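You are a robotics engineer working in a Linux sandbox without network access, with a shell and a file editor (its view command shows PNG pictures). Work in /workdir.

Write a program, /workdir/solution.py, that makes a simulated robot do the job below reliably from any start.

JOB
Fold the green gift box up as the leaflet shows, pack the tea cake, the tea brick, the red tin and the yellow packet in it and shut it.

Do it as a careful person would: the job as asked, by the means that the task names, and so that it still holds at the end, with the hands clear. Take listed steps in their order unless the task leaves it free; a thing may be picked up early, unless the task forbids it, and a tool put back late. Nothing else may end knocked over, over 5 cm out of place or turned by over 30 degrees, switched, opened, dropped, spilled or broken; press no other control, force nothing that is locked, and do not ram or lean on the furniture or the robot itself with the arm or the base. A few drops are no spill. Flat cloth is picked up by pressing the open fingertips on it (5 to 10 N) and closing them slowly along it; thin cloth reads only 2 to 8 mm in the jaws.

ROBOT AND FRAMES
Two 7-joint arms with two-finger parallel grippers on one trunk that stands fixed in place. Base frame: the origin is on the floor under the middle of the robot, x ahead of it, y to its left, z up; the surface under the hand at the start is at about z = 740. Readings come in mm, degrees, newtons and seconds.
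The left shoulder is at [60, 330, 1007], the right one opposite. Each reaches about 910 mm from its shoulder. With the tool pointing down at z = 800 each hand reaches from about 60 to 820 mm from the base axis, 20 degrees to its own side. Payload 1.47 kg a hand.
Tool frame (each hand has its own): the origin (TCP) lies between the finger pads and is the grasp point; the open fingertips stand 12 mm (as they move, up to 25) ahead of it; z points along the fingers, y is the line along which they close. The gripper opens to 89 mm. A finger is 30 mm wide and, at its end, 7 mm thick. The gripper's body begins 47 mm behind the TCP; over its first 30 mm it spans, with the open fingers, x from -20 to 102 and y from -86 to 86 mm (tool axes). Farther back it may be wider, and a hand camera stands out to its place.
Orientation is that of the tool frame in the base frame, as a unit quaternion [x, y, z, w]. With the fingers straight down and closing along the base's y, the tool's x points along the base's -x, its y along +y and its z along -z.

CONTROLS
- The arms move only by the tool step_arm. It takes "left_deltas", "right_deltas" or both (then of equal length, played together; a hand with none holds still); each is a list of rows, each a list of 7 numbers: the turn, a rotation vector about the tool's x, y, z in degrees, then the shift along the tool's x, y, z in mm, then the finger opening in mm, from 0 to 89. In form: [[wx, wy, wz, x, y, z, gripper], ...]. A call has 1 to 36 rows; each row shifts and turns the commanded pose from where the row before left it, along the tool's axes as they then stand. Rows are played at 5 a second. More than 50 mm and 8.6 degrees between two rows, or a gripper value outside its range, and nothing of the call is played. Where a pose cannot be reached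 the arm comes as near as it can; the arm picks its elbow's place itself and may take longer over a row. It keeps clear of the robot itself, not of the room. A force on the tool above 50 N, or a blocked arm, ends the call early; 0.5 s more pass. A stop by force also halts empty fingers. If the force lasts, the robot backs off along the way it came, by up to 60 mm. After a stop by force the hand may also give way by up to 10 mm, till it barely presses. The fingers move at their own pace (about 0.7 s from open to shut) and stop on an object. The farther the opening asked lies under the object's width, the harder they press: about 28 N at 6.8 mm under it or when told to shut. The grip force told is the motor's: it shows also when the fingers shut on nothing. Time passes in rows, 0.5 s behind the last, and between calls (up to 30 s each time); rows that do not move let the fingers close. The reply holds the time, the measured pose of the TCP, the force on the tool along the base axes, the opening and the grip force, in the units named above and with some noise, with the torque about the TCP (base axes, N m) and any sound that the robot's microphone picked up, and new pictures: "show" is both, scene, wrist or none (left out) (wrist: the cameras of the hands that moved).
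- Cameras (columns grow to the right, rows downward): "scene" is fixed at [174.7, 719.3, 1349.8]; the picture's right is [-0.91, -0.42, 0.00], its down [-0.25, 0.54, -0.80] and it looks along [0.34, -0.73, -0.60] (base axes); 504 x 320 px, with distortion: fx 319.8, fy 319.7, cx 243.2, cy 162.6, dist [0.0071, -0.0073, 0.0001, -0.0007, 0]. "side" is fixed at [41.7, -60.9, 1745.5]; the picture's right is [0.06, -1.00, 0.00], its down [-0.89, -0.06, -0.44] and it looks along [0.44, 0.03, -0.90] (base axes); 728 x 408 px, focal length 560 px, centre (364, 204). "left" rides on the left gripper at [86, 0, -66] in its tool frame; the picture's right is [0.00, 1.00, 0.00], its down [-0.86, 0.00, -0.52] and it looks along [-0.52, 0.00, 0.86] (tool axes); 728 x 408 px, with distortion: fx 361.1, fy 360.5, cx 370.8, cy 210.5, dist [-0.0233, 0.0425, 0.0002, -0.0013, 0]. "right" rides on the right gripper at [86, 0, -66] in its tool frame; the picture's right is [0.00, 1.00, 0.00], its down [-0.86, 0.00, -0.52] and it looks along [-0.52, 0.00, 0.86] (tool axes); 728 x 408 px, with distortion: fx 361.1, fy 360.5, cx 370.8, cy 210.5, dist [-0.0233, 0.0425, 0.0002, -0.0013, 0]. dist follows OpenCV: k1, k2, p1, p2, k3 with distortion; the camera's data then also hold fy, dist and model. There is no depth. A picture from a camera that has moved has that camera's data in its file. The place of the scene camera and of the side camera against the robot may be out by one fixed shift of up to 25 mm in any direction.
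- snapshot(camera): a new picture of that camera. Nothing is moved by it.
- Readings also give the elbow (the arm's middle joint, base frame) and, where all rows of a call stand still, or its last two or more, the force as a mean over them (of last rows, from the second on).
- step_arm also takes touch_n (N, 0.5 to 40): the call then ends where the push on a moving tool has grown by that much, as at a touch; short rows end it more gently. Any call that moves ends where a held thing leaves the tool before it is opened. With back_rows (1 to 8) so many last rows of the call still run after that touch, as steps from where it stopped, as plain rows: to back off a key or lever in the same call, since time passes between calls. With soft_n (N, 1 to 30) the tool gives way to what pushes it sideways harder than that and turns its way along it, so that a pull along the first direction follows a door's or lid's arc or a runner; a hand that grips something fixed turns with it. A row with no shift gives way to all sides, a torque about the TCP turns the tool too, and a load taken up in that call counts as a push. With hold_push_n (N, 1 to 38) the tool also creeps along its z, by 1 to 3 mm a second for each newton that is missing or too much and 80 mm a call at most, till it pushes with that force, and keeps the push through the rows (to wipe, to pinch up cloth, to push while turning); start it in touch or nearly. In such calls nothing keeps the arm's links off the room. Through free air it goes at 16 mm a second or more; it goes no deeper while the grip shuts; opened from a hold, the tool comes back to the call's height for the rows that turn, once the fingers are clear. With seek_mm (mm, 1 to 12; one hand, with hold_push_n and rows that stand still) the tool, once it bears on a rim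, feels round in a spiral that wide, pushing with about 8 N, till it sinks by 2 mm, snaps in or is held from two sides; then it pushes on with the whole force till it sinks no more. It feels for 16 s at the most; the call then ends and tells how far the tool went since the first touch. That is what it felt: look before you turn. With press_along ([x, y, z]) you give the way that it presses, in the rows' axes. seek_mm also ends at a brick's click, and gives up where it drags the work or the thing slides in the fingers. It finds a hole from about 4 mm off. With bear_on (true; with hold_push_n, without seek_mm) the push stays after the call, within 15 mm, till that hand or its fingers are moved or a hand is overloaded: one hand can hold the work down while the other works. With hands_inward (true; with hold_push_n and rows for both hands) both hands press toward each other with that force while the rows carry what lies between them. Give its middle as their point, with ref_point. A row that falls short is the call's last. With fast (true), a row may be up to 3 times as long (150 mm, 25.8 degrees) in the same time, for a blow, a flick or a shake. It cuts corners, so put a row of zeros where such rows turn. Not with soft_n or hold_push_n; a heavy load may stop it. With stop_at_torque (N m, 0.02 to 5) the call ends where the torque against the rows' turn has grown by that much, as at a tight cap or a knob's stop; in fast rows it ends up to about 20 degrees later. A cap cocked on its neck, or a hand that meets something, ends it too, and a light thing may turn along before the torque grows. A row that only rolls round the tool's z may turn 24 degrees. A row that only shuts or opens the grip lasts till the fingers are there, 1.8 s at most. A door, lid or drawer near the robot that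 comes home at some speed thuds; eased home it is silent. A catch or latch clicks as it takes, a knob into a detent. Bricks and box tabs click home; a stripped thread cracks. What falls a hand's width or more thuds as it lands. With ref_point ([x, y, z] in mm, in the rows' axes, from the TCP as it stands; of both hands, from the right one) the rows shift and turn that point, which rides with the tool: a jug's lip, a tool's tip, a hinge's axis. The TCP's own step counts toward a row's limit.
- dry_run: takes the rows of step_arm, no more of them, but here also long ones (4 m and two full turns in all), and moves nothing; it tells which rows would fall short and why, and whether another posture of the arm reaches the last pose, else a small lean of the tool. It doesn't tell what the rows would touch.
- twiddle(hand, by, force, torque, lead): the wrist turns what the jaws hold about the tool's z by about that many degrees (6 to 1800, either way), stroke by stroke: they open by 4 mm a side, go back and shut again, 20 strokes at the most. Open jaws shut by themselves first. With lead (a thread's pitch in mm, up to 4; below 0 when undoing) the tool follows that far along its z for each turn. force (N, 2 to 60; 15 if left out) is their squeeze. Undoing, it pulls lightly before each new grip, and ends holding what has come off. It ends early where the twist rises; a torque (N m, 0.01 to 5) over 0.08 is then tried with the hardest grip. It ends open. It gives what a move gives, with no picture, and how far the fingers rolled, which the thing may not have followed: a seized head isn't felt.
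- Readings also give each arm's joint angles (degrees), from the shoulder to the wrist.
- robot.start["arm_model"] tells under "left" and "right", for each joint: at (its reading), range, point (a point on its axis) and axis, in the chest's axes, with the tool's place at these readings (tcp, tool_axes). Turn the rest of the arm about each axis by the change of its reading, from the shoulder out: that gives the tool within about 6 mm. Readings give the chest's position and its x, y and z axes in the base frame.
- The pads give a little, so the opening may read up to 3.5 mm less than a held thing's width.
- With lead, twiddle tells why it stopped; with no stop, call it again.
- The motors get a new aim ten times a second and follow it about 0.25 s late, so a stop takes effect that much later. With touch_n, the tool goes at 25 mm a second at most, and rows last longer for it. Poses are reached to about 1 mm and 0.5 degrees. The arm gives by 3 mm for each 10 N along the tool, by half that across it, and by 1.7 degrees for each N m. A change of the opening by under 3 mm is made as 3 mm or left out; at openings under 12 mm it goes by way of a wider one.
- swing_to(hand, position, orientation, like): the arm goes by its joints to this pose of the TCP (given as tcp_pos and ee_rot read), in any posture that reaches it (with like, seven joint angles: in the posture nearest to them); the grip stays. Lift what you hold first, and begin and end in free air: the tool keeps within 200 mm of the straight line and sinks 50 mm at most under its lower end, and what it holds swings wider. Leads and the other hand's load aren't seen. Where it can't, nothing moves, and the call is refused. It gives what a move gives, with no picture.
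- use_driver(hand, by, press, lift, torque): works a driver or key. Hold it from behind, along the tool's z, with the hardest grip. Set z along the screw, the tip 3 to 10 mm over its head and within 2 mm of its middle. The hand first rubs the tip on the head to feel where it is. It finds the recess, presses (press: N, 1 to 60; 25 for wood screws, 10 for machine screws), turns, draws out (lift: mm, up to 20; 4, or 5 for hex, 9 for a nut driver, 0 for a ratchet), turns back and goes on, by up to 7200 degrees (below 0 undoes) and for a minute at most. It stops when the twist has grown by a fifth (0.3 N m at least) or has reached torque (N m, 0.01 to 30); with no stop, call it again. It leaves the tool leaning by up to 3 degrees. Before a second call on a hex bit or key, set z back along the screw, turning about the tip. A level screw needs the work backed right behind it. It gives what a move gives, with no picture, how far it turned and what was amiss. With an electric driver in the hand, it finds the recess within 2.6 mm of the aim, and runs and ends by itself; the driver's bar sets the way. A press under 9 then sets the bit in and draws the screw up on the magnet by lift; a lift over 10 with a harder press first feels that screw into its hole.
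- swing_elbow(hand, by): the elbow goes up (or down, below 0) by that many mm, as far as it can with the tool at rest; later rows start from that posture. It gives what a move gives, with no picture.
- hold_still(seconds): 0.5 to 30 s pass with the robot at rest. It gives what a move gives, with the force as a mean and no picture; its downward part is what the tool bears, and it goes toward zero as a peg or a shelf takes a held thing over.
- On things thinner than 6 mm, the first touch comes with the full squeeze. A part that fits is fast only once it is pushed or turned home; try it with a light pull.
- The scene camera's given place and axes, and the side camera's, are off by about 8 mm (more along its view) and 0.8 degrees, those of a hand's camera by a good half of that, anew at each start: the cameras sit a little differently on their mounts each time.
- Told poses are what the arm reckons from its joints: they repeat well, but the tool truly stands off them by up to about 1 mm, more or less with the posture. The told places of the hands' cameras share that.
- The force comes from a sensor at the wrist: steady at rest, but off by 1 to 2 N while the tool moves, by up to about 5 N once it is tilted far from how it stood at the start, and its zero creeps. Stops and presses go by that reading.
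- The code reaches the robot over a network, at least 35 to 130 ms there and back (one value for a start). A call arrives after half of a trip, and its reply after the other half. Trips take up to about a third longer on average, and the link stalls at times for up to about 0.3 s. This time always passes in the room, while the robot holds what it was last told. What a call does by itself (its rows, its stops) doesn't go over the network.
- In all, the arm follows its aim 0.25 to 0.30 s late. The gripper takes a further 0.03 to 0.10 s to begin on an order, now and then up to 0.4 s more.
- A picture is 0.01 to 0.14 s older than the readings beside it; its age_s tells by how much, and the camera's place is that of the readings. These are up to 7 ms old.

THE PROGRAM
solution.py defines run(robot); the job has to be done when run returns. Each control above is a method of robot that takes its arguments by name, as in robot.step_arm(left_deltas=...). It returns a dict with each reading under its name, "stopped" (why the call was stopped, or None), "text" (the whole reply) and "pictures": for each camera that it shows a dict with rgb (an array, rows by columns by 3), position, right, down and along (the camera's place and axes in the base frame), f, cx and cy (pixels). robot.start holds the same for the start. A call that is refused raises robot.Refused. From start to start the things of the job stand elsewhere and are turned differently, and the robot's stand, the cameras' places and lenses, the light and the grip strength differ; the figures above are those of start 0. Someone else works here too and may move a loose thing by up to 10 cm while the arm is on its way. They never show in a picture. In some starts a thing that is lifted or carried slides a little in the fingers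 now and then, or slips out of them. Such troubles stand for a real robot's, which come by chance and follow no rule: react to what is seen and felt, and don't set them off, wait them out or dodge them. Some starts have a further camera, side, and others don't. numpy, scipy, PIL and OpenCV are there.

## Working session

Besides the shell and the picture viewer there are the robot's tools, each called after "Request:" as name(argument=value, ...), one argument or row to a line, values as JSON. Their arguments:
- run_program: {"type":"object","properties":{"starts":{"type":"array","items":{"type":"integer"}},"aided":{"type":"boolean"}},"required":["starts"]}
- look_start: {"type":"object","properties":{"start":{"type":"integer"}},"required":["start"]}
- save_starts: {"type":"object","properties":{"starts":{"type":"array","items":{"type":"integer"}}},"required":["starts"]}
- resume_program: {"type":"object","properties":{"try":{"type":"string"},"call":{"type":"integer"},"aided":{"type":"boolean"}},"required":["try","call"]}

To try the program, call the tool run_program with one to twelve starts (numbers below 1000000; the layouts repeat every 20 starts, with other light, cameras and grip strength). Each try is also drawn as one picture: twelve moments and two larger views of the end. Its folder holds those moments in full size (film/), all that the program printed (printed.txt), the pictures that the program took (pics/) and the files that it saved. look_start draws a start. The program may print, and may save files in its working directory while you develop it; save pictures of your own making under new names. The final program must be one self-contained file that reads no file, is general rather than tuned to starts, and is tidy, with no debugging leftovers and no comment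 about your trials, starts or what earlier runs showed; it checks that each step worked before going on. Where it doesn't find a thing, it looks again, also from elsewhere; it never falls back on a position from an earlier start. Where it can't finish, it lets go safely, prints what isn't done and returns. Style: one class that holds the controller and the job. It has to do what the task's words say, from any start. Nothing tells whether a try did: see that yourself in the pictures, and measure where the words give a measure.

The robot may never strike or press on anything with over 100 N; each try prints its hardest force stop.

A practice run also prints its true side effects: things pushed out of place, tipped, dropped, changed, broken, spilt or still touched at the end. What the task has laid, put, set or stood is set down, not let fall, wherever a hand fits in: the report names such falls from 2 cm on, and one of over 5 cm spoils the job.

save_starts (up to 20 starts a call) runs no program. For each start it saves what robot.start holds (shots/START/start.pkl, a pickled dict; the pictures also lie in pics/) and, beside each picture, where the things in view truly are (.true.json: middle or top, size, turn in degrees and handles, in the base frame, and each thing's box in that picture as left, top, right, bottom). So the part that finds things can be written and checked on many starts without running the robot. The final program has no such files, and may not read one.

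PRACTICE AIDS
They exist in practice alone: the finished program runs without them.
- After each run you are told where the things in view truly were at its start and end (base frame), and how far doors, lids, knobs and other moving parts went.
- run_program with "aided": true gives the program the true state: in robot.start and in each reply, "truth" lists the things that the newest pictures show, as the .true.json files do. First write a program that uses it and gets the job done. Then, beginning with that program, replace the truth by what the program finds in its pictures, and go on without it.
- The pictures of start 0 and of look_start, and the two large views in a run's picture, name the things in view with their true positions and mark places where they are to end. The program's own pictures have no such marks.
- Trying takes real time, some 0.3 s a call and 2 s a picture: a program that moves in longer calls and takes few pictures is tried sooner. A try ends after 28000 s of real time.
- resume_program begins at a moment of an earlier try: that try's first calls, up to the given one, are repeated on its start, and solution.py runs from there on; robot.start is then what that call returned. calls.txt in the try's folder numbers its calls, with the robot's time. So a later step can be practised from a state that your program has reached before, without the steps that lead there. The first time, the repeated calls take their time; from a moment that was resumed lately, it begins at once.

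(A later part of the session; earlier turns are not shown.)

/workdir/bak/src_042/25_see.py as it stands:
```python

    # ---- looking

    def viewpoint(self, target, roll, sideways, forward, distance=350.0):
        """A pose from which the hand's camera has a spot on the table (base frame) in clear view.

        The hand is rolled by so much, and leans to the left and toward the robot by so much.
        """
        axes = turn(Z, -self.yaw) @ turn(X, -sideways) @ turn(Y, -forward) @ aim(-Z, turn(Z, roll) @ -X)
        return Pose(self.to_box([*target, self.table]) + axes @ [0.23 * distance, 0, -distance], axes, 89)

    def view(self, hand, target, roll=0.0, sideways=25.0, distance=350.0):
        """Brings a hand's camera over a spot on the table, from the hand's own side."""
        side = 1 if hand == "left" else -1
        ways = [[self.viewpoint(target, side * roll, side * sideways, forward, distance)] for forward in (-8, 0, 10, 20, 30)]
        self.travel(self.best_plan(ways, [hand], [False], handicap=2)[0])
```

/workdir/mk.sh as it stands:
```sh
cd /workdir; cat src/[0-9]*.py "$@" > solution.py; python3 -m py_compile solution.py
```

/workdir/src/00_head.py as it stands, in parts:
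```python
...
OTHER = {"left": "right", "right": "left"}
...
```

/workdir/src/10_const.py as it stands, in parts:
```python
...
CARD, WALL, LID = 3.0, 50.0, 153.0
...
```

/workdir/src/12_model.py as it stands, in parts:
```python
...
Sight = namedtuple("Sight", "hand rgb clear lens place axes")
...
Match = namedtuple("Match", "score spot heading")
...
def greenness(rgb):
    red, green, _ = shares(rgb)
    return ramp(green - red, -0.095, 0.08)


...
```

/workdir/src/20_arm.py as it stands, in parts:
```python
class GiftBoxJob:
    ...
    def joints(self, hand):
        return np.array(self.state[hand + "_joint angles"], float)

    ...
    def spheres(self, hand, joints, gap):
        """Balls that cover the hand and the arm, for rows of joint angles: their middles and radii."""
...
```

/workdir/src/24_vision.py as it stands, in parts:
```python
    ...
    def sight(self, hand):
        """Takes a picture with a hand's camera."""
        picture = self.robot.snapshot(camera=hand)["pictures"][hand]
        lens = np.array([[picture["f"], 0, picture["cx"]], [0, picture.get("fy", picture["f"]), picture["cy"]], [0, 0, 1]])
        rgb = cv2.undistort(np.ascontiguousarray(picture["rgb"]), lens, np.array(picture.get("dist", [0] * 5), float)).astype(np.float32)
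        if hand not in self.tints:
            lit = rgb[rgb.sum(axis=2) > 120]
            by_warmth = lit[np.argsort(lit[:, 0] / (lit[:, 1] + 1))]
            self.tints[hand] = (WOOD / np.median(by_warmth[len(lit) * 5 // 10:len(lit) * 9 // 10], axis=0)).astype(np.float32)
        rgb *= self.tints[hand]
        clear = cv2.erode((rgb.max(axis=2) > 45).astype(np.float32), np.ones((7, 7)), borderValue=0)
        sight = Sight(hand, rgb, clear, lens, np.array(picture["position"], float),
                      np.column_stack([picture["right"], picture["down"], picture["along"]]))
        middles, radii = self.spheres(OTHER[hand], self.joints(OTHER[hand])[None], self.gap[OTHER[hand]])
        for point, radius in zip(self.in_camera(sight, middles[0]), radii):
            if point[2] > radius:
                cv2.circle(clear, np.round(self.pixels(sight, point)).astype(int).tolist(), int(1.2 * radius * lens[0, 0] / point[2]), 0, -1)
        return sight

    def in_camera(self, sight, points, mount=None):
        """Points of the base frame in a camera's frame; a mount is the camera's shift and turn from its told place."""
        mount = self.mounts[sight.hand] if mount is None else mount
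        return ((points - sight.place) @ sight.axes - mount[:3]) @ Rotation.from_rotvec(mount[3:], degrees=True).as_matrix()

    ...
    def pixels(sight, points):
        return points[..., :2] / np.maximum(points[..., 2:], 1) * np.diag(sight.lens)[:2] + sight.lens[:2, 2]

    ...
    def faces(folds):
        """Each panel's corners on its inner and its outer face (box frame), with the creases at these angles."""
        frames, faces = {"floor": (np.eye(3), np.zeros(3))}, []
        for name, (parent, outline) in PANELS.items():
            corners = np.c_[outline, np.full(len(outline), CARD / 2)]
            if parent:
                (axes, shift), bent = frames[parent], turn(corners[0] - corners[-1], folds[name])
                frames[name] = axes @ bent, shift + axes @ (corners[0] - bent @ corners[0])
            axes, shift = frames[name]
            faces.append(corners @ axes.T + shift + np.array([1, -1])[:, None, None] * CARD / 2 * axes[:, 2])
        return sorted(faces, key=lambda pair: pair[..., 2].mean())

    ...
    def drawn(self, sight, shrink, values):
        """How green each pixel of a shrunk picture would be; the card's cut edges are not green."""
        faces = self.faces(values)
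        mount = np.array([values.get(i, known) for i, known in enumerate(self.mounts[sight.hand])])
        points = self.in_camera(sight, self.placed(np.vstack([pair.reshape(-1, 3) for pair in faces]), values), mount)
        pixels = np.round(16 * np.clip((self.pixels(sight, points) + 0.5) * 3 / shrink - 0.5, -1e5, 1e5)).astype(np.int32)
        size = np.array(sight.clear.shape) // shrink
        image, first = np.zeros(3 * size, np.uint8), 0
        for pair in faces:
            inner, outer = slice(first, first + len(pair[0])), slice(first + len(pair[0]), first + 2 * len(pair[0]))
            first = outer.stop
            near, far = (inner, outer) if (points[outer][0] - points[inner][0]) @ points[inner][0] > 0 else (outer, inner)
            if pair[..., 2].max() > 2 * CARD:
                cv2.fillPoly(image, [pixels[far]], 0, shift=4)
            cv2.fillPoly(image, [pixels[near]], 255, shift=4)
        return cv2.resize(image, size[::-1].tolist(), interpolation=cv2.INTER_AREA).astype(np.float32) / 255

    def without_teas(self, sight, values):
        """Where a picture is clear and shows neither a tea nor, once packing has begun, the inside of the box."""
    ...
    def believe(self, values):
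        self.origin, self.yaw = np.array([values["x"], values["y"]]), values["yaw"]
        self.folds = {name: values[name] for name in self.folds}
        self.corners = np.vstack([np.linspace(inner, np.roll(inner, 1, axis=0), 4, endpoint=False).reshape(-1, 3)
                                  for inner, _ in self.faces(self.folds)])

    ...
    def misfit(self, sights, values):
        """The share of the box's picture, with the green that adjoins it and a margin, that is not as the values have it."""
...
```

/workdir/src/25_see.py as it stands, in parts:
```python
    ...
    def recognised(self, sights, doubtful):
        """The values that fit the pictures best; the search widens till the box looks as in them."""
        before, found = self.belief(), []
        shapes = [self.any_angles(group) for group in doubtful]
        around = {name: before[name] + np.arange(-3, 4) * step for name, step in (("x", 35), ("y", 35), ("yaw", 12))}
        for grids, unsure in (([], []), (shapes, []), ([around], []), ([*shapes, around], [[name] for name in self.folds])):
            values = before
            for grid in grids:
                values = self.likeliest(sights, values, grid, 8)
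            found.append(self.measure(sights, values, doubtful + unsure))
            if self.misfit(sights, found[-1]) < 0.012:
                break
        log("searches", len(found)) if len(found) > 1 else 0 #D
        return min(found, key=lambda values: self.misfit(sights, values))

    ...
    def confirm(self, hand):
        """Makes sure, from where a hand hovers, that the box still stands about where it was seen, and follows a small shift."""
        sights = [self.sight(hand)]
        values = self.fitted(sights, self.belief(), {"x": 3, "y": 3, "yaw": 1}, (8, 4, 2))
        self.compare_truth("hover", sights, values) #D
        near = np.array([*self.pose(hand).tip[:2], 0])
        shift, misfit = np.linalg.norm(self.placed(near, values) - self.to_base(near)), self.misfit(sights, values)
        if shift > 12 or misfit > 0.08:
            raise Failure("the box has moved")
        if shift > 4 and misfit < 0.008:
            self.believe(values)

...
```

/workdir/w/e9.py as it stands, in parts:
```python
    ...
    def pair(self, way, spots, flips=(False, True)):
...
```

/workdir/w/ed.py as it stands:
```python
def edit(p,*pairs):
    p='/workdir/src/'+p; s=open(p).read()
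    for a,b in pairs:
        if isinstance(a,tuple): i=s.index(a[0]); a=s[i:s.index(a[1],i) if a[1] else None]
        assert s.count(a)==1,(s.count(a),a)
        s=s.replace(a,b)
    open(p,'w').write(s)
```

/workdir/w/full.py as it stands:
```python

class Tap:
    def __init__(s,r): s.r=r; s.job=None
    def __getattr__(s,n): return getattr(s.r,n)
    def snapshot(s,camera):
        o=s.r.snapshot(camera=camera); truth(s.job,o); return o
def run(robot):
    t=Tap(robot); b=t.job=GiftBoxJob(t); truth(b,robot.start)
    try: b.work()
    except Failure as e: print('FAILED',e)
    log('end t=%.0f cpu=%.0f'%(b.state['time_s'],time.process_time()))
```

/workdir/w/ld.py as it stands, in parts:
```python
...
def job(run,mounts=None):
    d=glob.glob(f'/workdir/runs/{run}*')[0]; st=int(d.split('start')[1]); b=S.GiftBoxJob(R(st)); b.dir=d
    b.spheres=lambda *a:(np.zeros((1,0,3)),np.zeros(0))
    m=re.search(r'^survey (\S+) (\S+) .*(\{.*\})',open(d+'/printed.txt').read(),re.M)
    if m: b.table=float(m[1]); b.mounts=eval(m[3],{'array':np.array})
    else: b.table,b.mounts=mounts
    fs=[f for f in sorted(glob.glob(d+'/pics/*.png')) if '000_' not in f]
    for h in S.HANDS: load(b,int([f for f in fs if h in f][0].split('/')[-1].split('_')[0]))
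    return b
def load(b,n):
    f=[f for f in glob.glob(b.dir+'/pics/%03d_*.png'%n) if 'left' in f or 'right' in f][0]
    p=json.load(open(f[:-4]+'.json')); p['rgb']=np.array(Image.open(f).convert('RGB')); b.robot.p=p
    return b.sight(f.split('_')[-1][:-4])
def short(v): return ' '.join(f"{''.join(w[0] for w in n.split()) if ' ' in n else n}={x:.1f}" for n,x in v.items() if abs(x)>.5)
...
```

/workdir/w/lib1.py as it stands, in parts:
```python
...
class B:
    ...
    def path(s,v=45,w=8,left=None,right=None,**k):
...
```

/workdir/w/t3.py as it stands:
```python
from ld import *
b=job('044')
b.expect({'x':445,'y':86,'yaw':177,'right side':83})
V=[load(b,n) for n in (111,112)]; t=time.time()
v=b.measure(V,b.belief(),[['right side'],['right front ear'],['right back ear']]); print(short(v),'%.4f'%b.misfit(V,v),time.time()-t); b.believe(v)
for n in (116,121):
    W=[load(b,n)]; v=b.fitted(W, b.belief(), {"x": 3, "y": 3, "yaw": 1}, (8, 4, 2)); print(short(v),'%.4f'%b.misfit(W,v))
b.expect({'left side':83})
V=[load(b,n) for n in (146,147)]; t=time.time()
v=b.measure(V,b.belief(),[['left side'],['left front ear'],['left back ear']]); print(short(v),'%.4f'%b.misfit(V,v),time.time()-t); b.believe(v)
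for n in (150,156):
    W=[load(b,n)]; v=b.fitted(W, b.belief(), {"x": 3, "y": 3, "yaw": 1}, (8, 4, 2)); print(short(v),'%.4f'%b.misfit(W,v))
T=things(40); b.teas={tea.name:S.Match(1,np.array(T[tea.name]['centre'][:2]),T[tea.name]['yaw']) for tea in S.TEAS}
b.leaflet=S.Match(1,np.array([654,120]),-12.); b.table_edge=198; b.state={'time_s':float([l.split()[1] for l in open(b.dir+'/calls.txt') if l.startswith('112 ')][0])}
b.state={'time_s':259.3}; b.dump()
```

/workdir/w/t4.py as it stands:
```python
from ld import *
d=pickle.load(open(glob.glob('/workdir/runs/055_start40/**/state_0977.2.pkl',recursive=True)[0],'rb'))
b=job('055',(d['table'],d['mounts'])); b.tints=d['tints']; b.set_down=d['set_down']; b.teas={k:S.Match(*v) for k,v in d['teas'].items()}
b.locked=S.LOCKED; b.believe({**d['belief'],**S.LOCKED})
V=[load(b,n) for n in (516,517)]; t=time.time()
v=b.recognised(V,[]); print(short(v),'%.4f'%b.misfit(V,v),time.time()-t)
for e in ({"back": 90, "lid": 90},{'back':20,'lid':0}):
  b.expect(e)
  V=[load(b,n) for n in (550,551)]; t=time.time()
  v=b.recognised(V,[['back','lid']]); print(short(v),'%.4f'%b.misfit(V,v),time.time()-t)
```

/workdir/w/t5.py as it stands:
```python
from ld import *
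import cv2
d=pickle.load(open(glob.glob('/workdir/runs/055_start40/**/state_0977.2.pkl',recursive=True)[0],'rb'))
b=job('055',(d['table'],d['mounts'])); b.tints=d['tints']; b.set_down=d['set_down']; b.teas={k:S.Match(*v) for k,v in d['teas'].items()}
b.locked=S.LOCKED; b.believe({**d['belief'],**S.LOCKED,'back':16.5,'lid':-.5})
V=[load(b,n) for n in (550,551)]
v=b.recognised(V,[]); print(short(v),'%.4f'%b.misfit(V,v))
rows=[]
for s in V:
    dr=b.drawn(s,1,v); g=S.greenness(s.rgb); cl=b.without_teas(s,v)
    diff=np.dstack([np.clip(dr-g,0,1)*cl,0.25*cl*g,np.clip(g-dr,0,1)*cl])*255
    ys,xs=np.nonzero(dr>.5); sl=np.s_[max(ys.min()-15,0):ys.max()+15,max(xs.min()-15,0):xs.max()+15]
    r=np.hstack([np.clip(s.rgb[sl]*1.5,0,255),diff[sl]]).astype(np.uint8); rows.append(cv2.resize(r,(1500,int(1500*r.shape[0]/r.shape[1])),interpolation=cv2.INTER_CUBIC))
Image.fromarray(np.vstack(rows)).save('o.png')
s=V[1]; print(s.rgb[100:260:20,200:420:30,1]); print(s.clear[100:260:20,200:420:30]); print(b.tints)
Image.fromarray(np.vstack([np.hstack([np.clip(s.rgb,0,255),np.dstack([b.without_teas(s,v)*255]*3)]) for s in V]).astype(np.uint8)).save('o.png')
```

View /workdir/w/o.png

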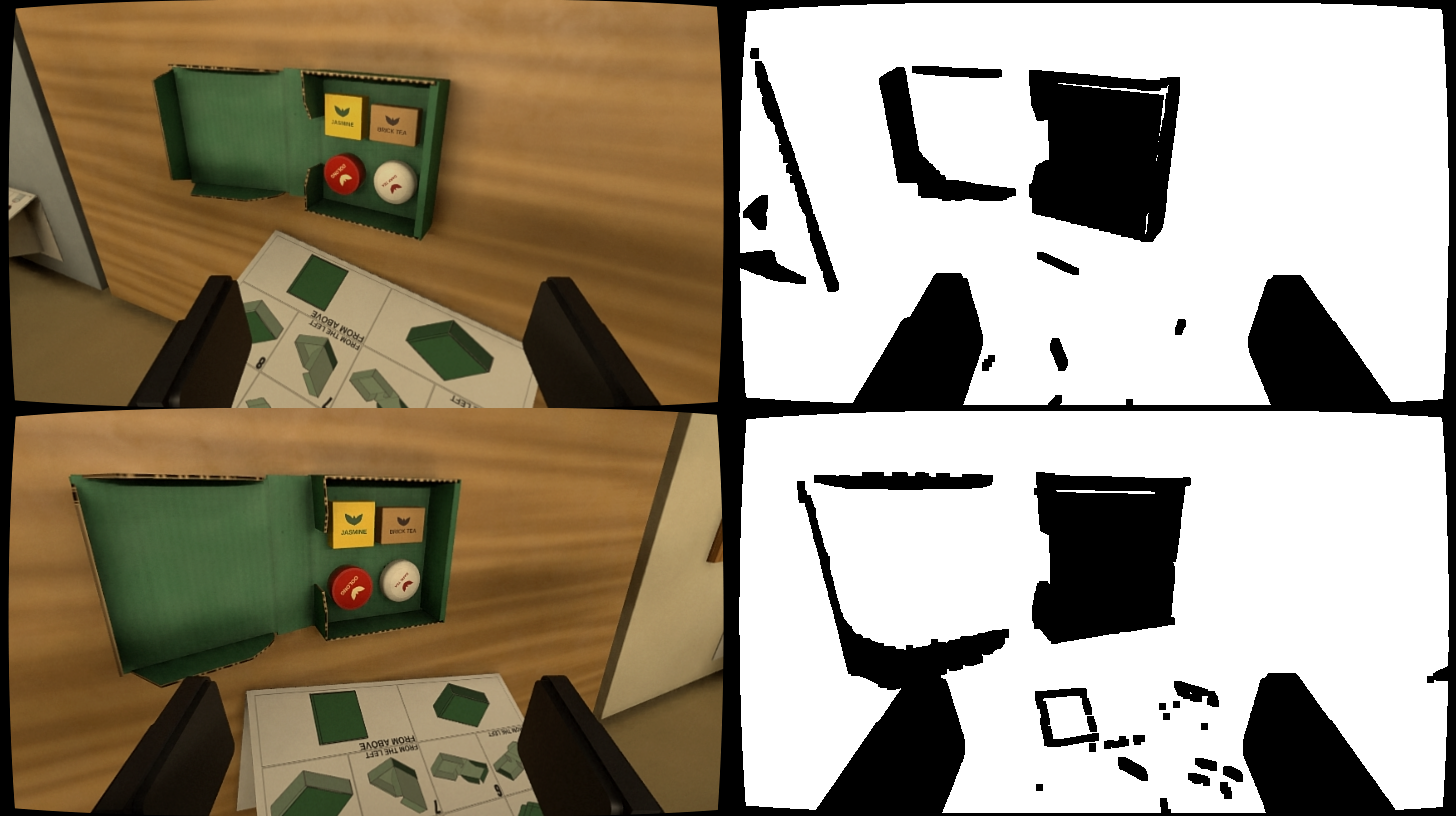

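```bash
cd /workdir; python3 - <<'E'
import sys; sys.path.insert(0,'/workdir/w')
from ed import edit
edit('24_vision.py',(('        clear = cv2.erode((rgb.max','    def in_camera('),'''        sight = Sight(hand, rgb, None, lens, np.array(picture["position"], float),
                      np.column_stack([picture["right"], picture["down"], picture["along"]]))
        hidden = (rgb.max(axis=2) < np.where(self.covered(sight, hand), 45, 4)) | self.covered(sight, OTHER[hand])
        return sight._replace(clear=cv2.erode(np.float32(~hidden), np.ones((7, 7)), borderValue=0))

    def covered(self, sight, hand):
        """The part of a picture that an arm may cover."""
        mask = np.zeros(sight.rgb.shape[:2], np.uint8)
        middles, radii = self.spheres(hand, self.joints(hand)[None], self.gap[hand])
        for point, radius in zip(self.in_camera(sight, middles[0]), radii):
            if point[2] > radius:
                cv2.circle(mask, np.round(self.pixels(sight, point)).astype(int).tolist(), int(1.3 * radius * sight.lens[0, 0] / point[2]), 1, -1)
        return mask > 0

'''))
E
sh mk.sh w/full.py; cd w; python3 - <<'E'
s=open('ld.py').read()
s=s.replace("    b.spheres=lambda *a:(np.zeros((1,0,3)),np.zeros(0))\n","""    def covered(sight,hand):
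        m=np.zeros(sight.rgb.shape[:2],np.uint8)
        if hand==sight.hand:
            A=np.array([[0,1,0],[-.86,0,-.52],[-.52,0,.86]]); g=b.offgap
            for s_ in(-1,1):
                for *p,r in((0,s_*(g/2+3),5,17),(0,s_*(g/2+8),-22,18)):
                    q=A@(np.array(p)-[86,0,-66]); S.cv2.circle(m,np.round(b.pixels(sight,q)).astype(int).tolist(),int(1.3*r*sight.lens[0,0]/q[2]),1,-1)
        return m>0
    b.covered=covered; b.offgap=89
""")
open('ld.py','w').write(s)
E
python3 t5.py | head -1
cat > t6.py <<'E'
from ld import *
fs=sorted(glob.glob('/workdir/runs/055_start40/**/state_*.pkl',recursive=True))
T=[(445,86,178),(454,87,177),(454,87,177),(454.5,87,177),(455,86,177),(455,86,177),(455,86,177),(455,86,177),(455,86,177)]
for f,n,t in zip(fs,(267,327,369,408,427,449,468,485,516),T):
    d=pickle.load(open(f,'rb'))
    b=job('055',(d['table'],d['mounts'])); b.tints=d['tints']; b.set_down=d['set_down']; b.teas={k:S.Match(*v) for k,v in d['teas'].items()}
    b.locked=S.LOCKED; b.believe({**d['belief'],**S.LOCKED,'right back ear':94})
    V=[load(b,n),load(b,n+1)]; v=b.recognised(V,[]); print(t,short({k:x for k,x in v.items() if k not in S.LOCKED}),'%.4f'%b.misfit(V,v))
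E
python3 t6.py; cat ../runs/055_start40/pics/550_left.json; ls ../runs/055_start40/pics | grep true | head
```

```text
x=457.2 y=85.9 yaw=177.4 front=90.0 top=87.0 inner=93.0 back=15.9 tuck=86.1 rs=90.0 ls=90.0 rfe=90.0 lfe=90.0 rbe=99.0 lbe=92.1 rw=87.6 lw=85.8 0.0039
(445, 86, 178) x=445.3 y=87.6 yaw=177.8 rbe=93.2 lbe=90.4 0.0040
(454, 87, 177) x=454.9 y=89.3 yaw=176.7 rbe=93.4 lbe=90.3 rw=89.3 0.0049
(454, 87, 177) x=455.0 y=88.4 yaw=176.9 rbe=92.7 lbe=89.8 rw=88.1 lw=86.1 0.0054
(454.5, 87, 177) x=455.6 y=88.1 yaw=176.8 tuck=88.6 rbe=92.7 lbe=89.5 rw=87.6 lw=86.6 0.0057
(455, 86, 177) x=455.3 y=87.0 yaw=176.9 tuck=88.9 rbe=95.5 lbe=91.2 rw=87.7 lw=86.7 0.0054
(455, 86, 177) x=455.2 y=87.2 yaw=177.0 tuck=89.1 rbe=96.0 lbe=91.3 rw=87.5 lw=87.1 0.0061
(455, 86, 177) x=455.4 y=86.9 yaw=177.0 tuck=89.0 rbe=95.8 lbe=91.8 rw=87.8 lw=87.2 0.0056
(455, 86, 177) x=455.1 y=86.9 yaw=177.0 tuck=88.6 rbe=95.9 lbe=92.0 rw=87.8 lw=87.0 0.0060
(455, 86, 177) x=455.5 y=87.6 yaw=176.8 tuck=89.0 rbe=95.1 lbe=91.4 rw=87.9 lw=86.3 0.0059
{"position": [348.7, 275.0, 1147.1], "right": [-0.0021, 0.9062, -0.4229], "down": [0.9193, 0.1682, 0.3558], "along": [0.3935, -0.3879, -0.8334], "f": 361.1, "cx": 370.8, "cy": 210.5, "fy": 360.5, "dist": [-0.0233, 0.0425, 0.0002, -0.0013, 0], "model": "radial", "age_s": 0.022}
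```

View /workdir/w/o.png

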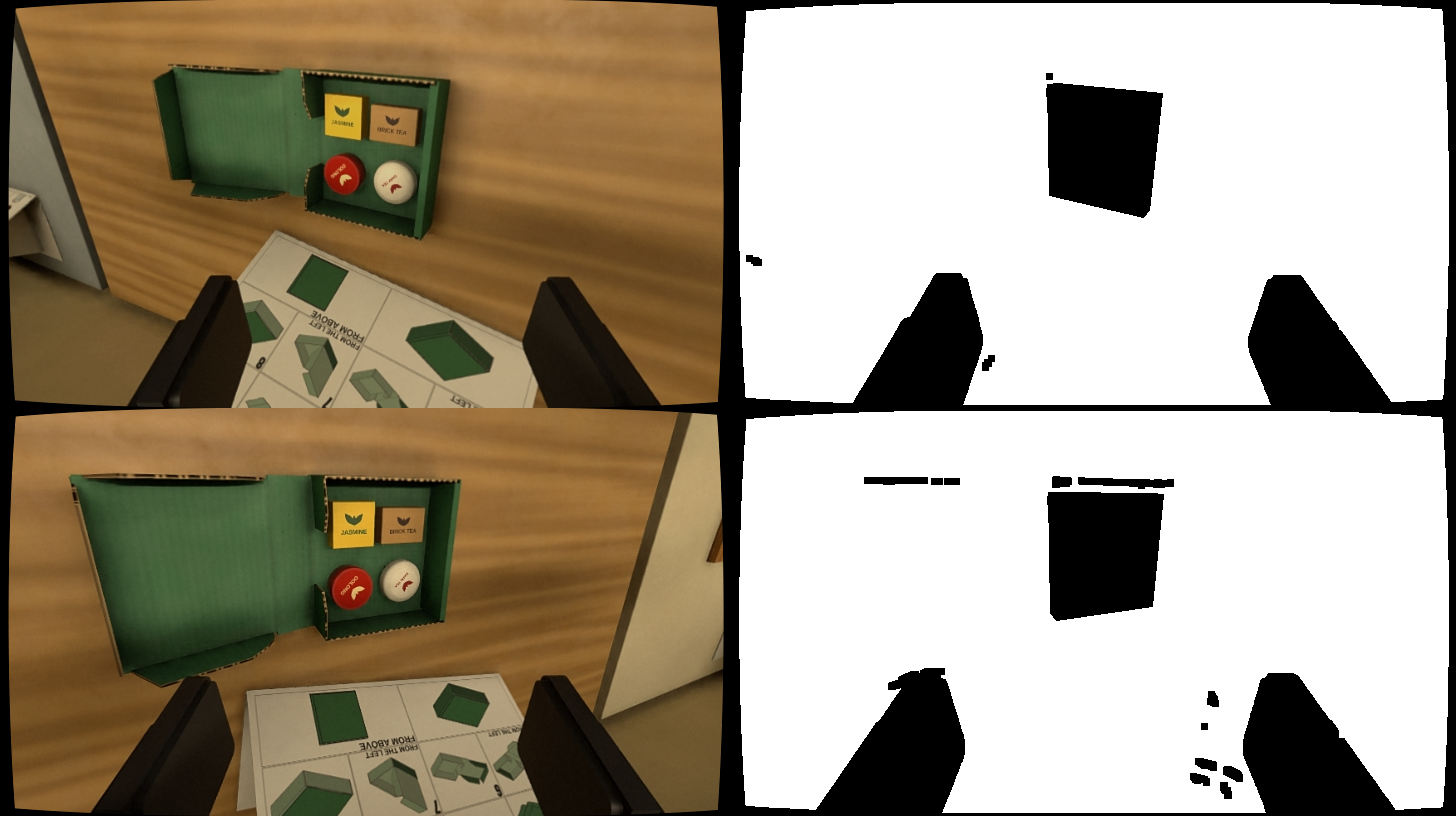

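```bash
cd /workdir/w; cat > t5.py <<'E'
from ld import *
import cv2
d=pickle.load(open(glob.glob('/workdir/runs/055_start40/**/state_0754.5.pkl',recursive=True)[0],'rb'))
b=job('055',(d['table'],d['mounts'])); b.tints=d['tints']; b.set_down=d['set_down']; b.teas={k:S.Match(*v) for k,v in d['teas'].items()}
b.locked=S.LOCKED; b.believe({**d['belief'],**S.LOCKED})
V=[load(b,n) for n in (408,409)]
v=b.recognised(V,[]); print(short(v),'%.4f'%b.misfit(V,v))
rows=[]
for s in V:
    dr=b.drawn(s,1,v); g=S.greenness(s.rgb); cl=b.without_teas(s,v)
    diff=np.dstack([np.clip(dr-g,0,1)*cl,0.25*cl*g,np.clip(g-dr,0,1)*cl])*255
    ys,xs=np.nonzero(dr>.5); sl=np.s_[max(ys.min()-15,0):ys.max()+15,max(xs.min()-15,0):xs.max()+15]
    r=np.hstack([np.clip(s.rgb[sl]*1.5,0,255),diff[sl]]).astype(np.uint8); rows.append(cv2.resize(r,(1500,int(1500*r.shape[0]/r.shape[1])),interpolation=cv2.INTER_CUBIC))
Image.fromarray(np.vstack(rows)).save('o.png')
E
python3 t5.py
```

```text
x=455.5 y=87.9 yaw=176.9 front=90.0 top=87.0 inner=93.0 tuck=88.6 rs=90.0 ls=90.0 rfe=90.0 lfe=90.0 rbe=93.6 lbe=89.7 rw=87.4 lw=86.9 0.0063
```

View /workdir/w/o.png

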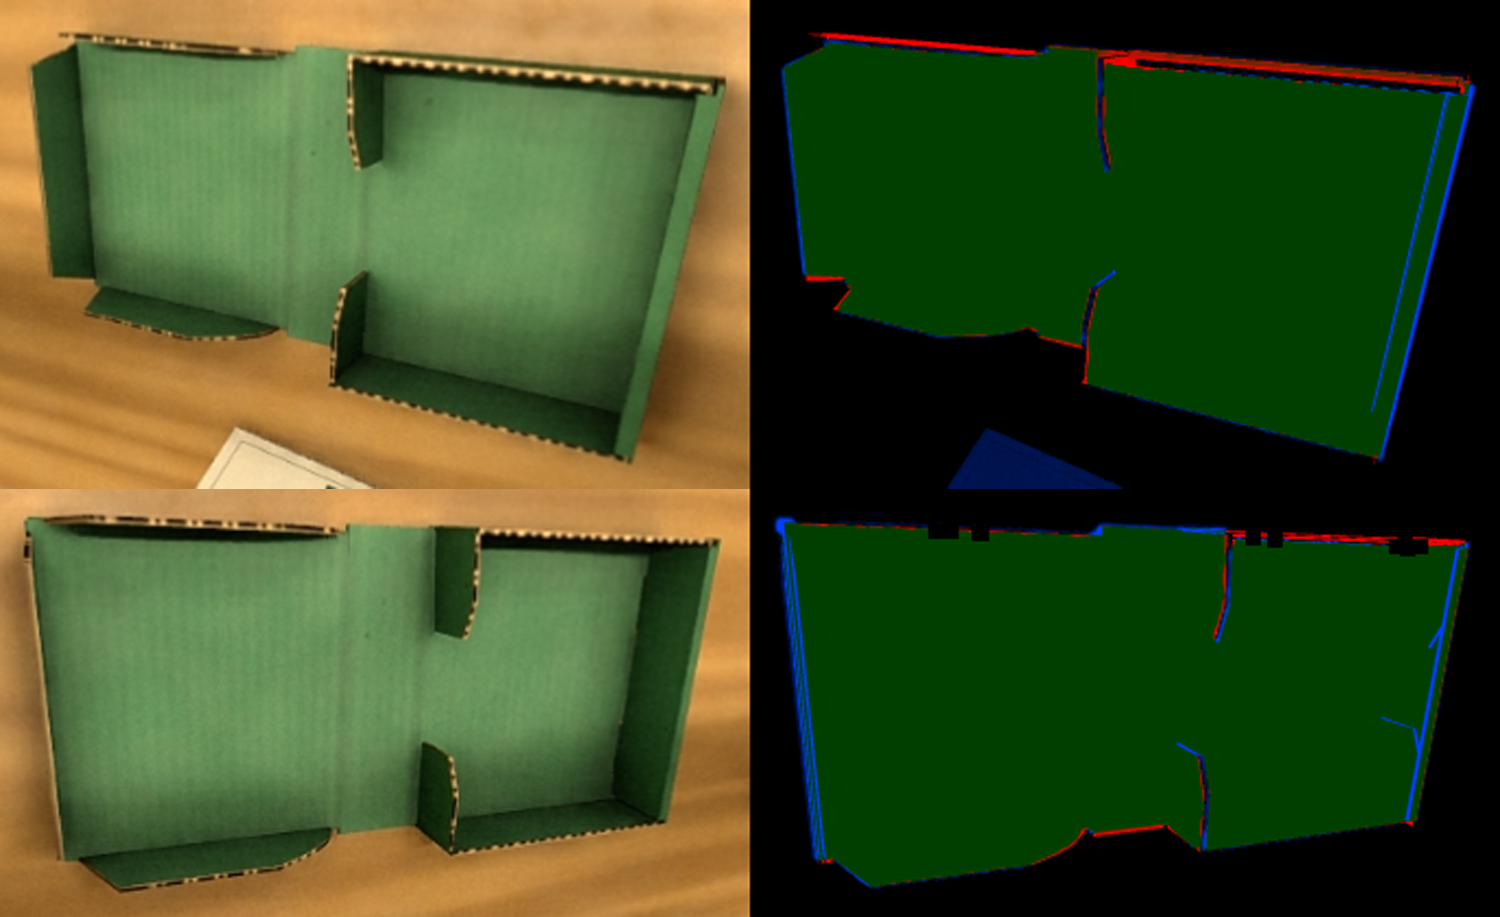

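```bash
cd /workdir; python3 - <<'E'
import sys; sys.path.insert(0,'/workdir/w')
from ed import edit
edit('24_vision.py',('''        """Each panel's corners on its inner and its outer face (box frame), with the creases at these angles."""
        frames, faces = {"floor": (np.eye(3), np.zeros(3))}, []''','''        """Each panel's corners on its inner and its outer face (box frame) with the creases at these angles, the lowest first."""
        frames, faces = {"floor": (np.eye(3), np.zeros(3))}, {}'''),
("faces.append(corners @ axes.T + shift + np.array([1, -1])[:, None, None] * CARD / 2 * axes[:, 2])","faces[name] = corners @ axes.T + shift + np.array([1, -1])[:, None, None] * CARD / 2 * axes[:, 2]"),
("return sorted(faces, key=lambda pair: pair[..., 2].mean())","return dict(sorted(faces.items(), key=lambda item: item[1][..., 2].mean()))"),
("for pair in faces]), values), mount)","for pair in faces.values()]), values), mount)"),
("        for pair in faces:\n","        for name, pair in faces.items():\n"),
("cv2.fillPoly(image, [pixels[far]], 0, shift=4)",'cv2.fillPoly(image, [pixels[far]], 255 * (name in ("front", "top", "inner", "back", "lid")), shift=4)'),
("for inner, _ in self.faces(self.folds)])","for inner, _ in self.faces(self.folds).values()])"))
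E
grep -n "faces(" src/*.py; sh mk.sh w/full.py; cd w; python3 t6.py; python3 t4.py; python3 t3.py
```

```text
src/24_vision.py:63:    def faces(folds):
src/24_vision.py:81:        faces = self.faces(values)
src/24_vision.py:126:                                  for inner, _ in self.faces(self.folds).values()])
(445, 86, 178) x=445.4 y=86.9 yaw=177.8 rbe=94.2 lbe=91.1 0.0031
(454, 87, 177) x=454.8 y=88.7 yaw=176.7 rbe=94.3 lbe=91.0 rw=89.2 0.0036
(454, 87, 177) x=455.0 y=87.7 yaw=176.9 rbe=93.8 lbe=90.6 rw=87.9 lw=86.2 0.0041
(454.5, 87, 177) x=455.5 y=87.2 yaw=176.8 tuck=88.4 rbe=94.3 lbe=90.7 rw=87.3 lw=86.7 0.0045
(455, 86, 177) x=455.4 y=87.4 yaw=176.8 tuck=88.9 rbe=94.3 lbe=91.0 rw=87.6 lw=86.5 0.0050
(455, 86, 177) x=455.4 y=87.5 yaw=176.9 tuck=89.1 rbe=95.2 lbe=91.1 rw=87.6 lw=86.7 0.0051
(455, 86, 177) x=455.3 y=87.5 yaw=177.0 tuck=89.0 rbe=94.7 lbe=90.8 rw=87.7 lw=87.2 0.0042
(455, 86, 177) x=455.3 y=87.7 yaw=176.8 tuck=88.8 rbe=94.4 lbe=91.3 rw=87.8 lw=86.4 0.0051
(455, 86, 177) x=455.5 y=87.6 yaw=176.7 tuck=88.7 rbe=94.8 lbe=91.5 rw=87.9 lw=86.1 0.0054
x=455.5 y=87.6 yaw=176.8 front=90.0 top=87.0 inner=93.0 tuck=88.8 rs=90.0 ls=90.0 rfe=90.0 lfe=90.0 rbe=97.1 lbe=91.0 rw=87.8 lw=86.6 0.0043 3.5617623329162598
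searches 2
x=457.3 y=87.2 yaw=177.6 front=90.0 top=87.0 inner=93.0 back=11.5 lid=7.5 tuck=84.5 rs=90.0 ls=90.0 rfe=90.0 lfe=90.0 rbe=97.0 lbe=90.0 rw=87.6 lw=86.9 0.0051 15.500368118286133
x=457.1 y=86.9 yaw=177.5 front=90.0 top=87.0 inner=93.0 back=10.2 lid=9.7 tuck=85.2 rs=90.0 ls=90.0 rfe=90.0 lfe=90.0 rbe=97.4 lbe=90.6 rw=87.7 lw=86.1 0.0062 7.6581621170043945
x=446.5 y=85.8 yaw=176.7 rs=91.9 rfe=-36.7 rbe=-36.3 0.0029 5.177007675170898
x=445.7 y=85.6 yaw=177.0 rs=91.9 rfe=-36.7 rbe=-36.3 0.0069
x=445.2 y=85.7 yaw=176.2 rs=91.9 rfe=-36.7 rbe=-36.3 0.0147
x=445.5 y=85.8 yaw=176.9 rs=91.8 ls=87.1 rfe=-36.5 lfe=-12.6 rbe=-36.2 lbe=-13.7 0.0029 5.612452268600464
x=447.2 y=86.9 yaw=177.1 rs=91.8 ls=87.1 rfe=-36.5 lfe=-12.6 rbe=-36.2 lbe=-13.7 0.0096
x=445.0 y=86.1 yaw=176.9 rs=91.8 ls=87.1 rfe=-36.5 lfe=-12.6 rbe=-36.2 lbe=-13.7 0.0021
```

```bash
cd /workdir; sed -i 's/if self.misfit(sights, found\[-1\]) < 0.012:/if self.misfit(sights, found[-1]) < 0.015:/; s/if shift > 4 and misfit < 0.008:/if shift > 4 and misfit < 0.012:/' src/25_see.py; cd w; python3 res.py 055 977
```

```text
055_start40 call 470
```

Request:
resume_program(
  try="055_start40",
  call=470,
  aided=true,
)

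```text
start 40: the program ran to its end; ended at 1101 s after 51 calls; force stops 0; side effects: none; picture: runs/056_start40/film.png
truly, at the start (base frame, mm): green gift box middle [443.0, 84.0, 741.0], turned -177.0 degrees; tea cake middle [552.0, 333.0, 750.0], turned -88.0 degrees; green gift box inside top [444.0, 83.0, 743.0], turned -177.0 degrees; tea brick middle [517.0, -395.0, 749.0], turned 95.0 degrees; red tin middle [378.0, 382.0, 750.0], turned 154.0 degrees; yellow packet middle [354.0, -461.0, 750.0], turned 141.0 degrees; green gift box wall top middle [437.0, 216.0, 741.0], turned to -0.0 degrees (shut 90.0, open 0.0); green gift box front wall middle [438.0, 189.0, 741.0], turned to -0.0 degrees (shut 90.0, open 0.0); green gift box left front ear middle [548.0, 197.0, 741.0], turned to -0.0 degrees (shut 90.0, open 0.0); green gift box inner wall middle [436.0, 243.0, 741.0], turned to 0.0 degrees (shut 90.0, open 0.0); green gift box left side middle [554.0, 90.0, 741.0], turned to 0.0 degrees (shut 90.0, open 0.0); green gift box lid flap middle [458.0, -216.0, 741.0], turned to 0.0 degrees (shut 90.0, open 0.0); green gift box lid middle [453.0, -121.0, 741.0], turned to 0.0 degrees (shut 90.0, open 0.0); green gift box right lid wing middle [354.0, -129.0, 741.0], turned to 0.0 degrees (shut 90.0, open 0.0); green gift box right front ear middle [328.0, 186.0, 741.0], turned to -0.0 degrees (shut 90.0, open 0.0); green gift box left lid wing middle [554.0, -119.0, 741.0], turned to 0.0 degrees (shut 90.0, open 0.0)
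truly, at the end (base frame, mm): green gift box middle [456.0, 86.0, 741.0], turned 178.0 degrees; tea cake middle [494.0, 117.0, 753.0], turned -47.0 degrees; green gift box inside top [456.0, 84.0, 743.0], turned 178.0 degrees; tea brick middle [423.0, 115.0, 752.0], turned 88.0 degrees; red tin middle [492.0, 47.0, 753.0], turned -47.0 degrees; yellow packet middle [418.0, 51.0, 753.0], turned 88.0 degrees; green gift box wall top middle [460.0, 165.0, 789.0], turned to 87.2 degrees (shut 90.0, open 0.0); green gift box back wall middle [453.0, 5.0, 765.0], turned to 90.5 degrees (shut 90.0, open 0.0); green gift box right front ear middle [402.0, 167.0, 765.0], turned to 89.6 degrees (shut 90.0, open 0.0); green gift box front wall middle [460.0, 168.0, 765.0], turned to 89.4 degrees (shut 90.0, open 0.0); green gift box inner wall middle [460.0, 161.0, 766.0], turned to 91.9 degrees (shut 90.0, open 0.0); green gift box right back ear middle [393.0, 12.0, 765.0], turned to 93.7 degrees (shut 90.0, open 0.0); green gift box lid flap middle [459.0, 158.0, 765.0], turned to 89.4 degrees (shut 90.0, open 0.0); green gift box lid middle [456.0, 82.0, 787.0], turned to 90.9 degrees (shut 90.0, open 0.0); green gift box left back ear middle [513.0, 5.0, 765.0], turned to 90.0 degrees (shut 90.0, open 0.0); green gift box left front ear middle [517.0, 162.0, 765.0], turned to 89.6 degrees (shut 90.0, open 0.0)
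truly, parts that move: green gift box wall top turns from 90 (shut) to 0 (open) degrees: -0 at the start, -0 to 97.6 on the way, 87.2 at the end; green gift box front wall turns from 90 (shut) to 0 (open) degrees: -0 at the start, -0 to 90.6 on the way, 89.4 at the end; green gift box left front ear turns from 90 (shut) to 0 (open) degrees: -0 at the start, -0 to 93.2 on the way, 89.6 at the end; green gift box inner wall turns from 90 (shut) to 0 (open) degrees: 0 at the start, 0 to 108.9 on the way, 91.9 at the end; green gift box left side turns from 90 (shut) to 0 (open) degrees: 0 at the start, 0 to 90.2 on the way, 89.3 at the end; green gift box lid flap turns from 90 (shut) to 0 (open) degrees: 0 at the start, 0 to 143.3 on the way, 89.4 at the end; green gift box lid turns from 90 (shut) to 0 (open) degrees: 0 at the start, -0.7 to 90.9 on the way, 90.9 at the end; green gift box right lid wing turns from 90 (shut) to 0 (open) degrees: 0 at the start, 0 to 146.3 on the way, 87.8 at the end
== lift the lid t=978 cpu=3
pair 28 ('left', 22, 22, 107, 0, 0, 1)
  hover mis 0.003 vs truth 1.3 -0.1 -0.1 vs last 1.0 0.6 -0.0
  press l [  0.2 -85.   49.4] F[ 1.9  1.7 19.8] g37.1 box 455 86 741 177 0
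  hover mis 0.026 vs truth -2.0 -0.7 -0.4 vs last -2.3 0.0 -0.4
  pinch r [-83.  213.5  20. ] F[ 1.7 -0.4  0.2] g2.7 l [  0.3 -85.7  49. ] F[ 0.9  0.1 19.5] g37.1 lid=0 tuck=85 box 455 86 741 177 0
  lift r [-83.9 134.7 125.8] F[ 2.9  4.2 -1.7] g2.7 l [  0.1 -86.8  48.8] F[ 1.  -1.1 19.7] g37.1 lid=7 tuck=85 box 456 86 743 177 1
  look mis 0.004 vs truth 1.0 1.4 -0.3 vs last 1.7 2.1 0.7 front=90/90 top=87/81 inner=93/98 back=23/0 lid=-5/-1 tuck=85/85 rs=90/90 ls=90/89 rfe=90/90 lfe=90/90 rbe=97/94 lbe=91/90 rw=87/87 lw=86/86
== shut the lid t=1027 cpu=14
pair 28 ('left', 22, 22, 68, 0, 0, 0)
  hover mis 0.004 vs truth 2.0 -0.2 -0.4 vs last 1.0 -1.6 -0.1
  press l [  0.5 -85.7  48.6] F[ 2.2  0.6 19.1] g36.7 box 456 86 741 178 0
  hover mis 0.033 vs truth 9.3 8.0 -2.3 vs last 8.3 6.6 -1.9
  push r [-0.8 -9.6 94.9] F[-0.5  0.4  1.7] g36.3 back=90 lid=64 tuck=85 box 456 86 741 178 0
  tuck r [ -1.4 -19.9  70.7] F[0.4 1.3 1.5] g36.3 l [ -0.  -86.   50.8] F[ 2.3 -3.2 21.3] g37.1 lid=81 tuck=98 box 456 86 741 178 0
  press r [ -1.3 -21.2  55.3] F[-0.2  0.3  1.9] g36.3 lid=91 tuck=90 box 456 86 741 178 0
  look mis 0.007 vs truth 1.0 0.9 -0.4 vs last 0.1 -0.5 -0.1 front=90/89 top=87/87 inner=93/92 back=91/90 lid=111/91 tuck=88/89 rs=90/90 ls=90/89 rfe=90/90 lfe=90/90 rbe=95/94 lbe=91/90 rw=92/88 lw=88/88
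end t=1100 cpu=24
```

View /workdir/runs/056_start40/film.png

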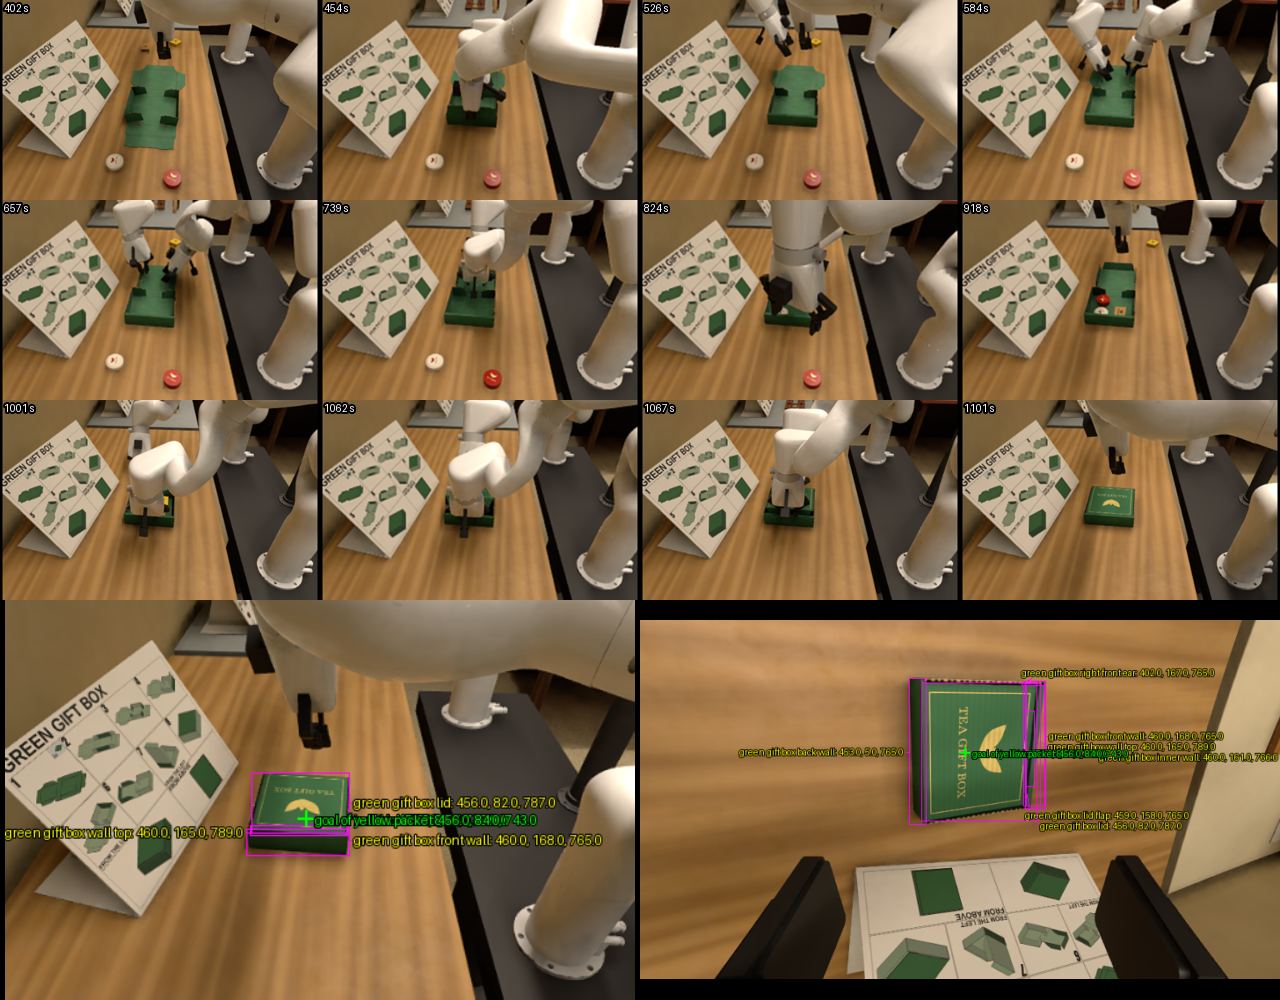

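```bash
cd /workdir; ls runs/056_start40/pics | grep png | tr '\n' ' '
```

```text
524_right.png 525_left.png 526_right.png 529_left.png 534_right.png 536_scene.png 538_scene.png 548_left.png 549_right.png 552_left.png 557_right.png 561_scene.png 563_scene.png 566_scene.png 575_left.png 576_right.png 
```

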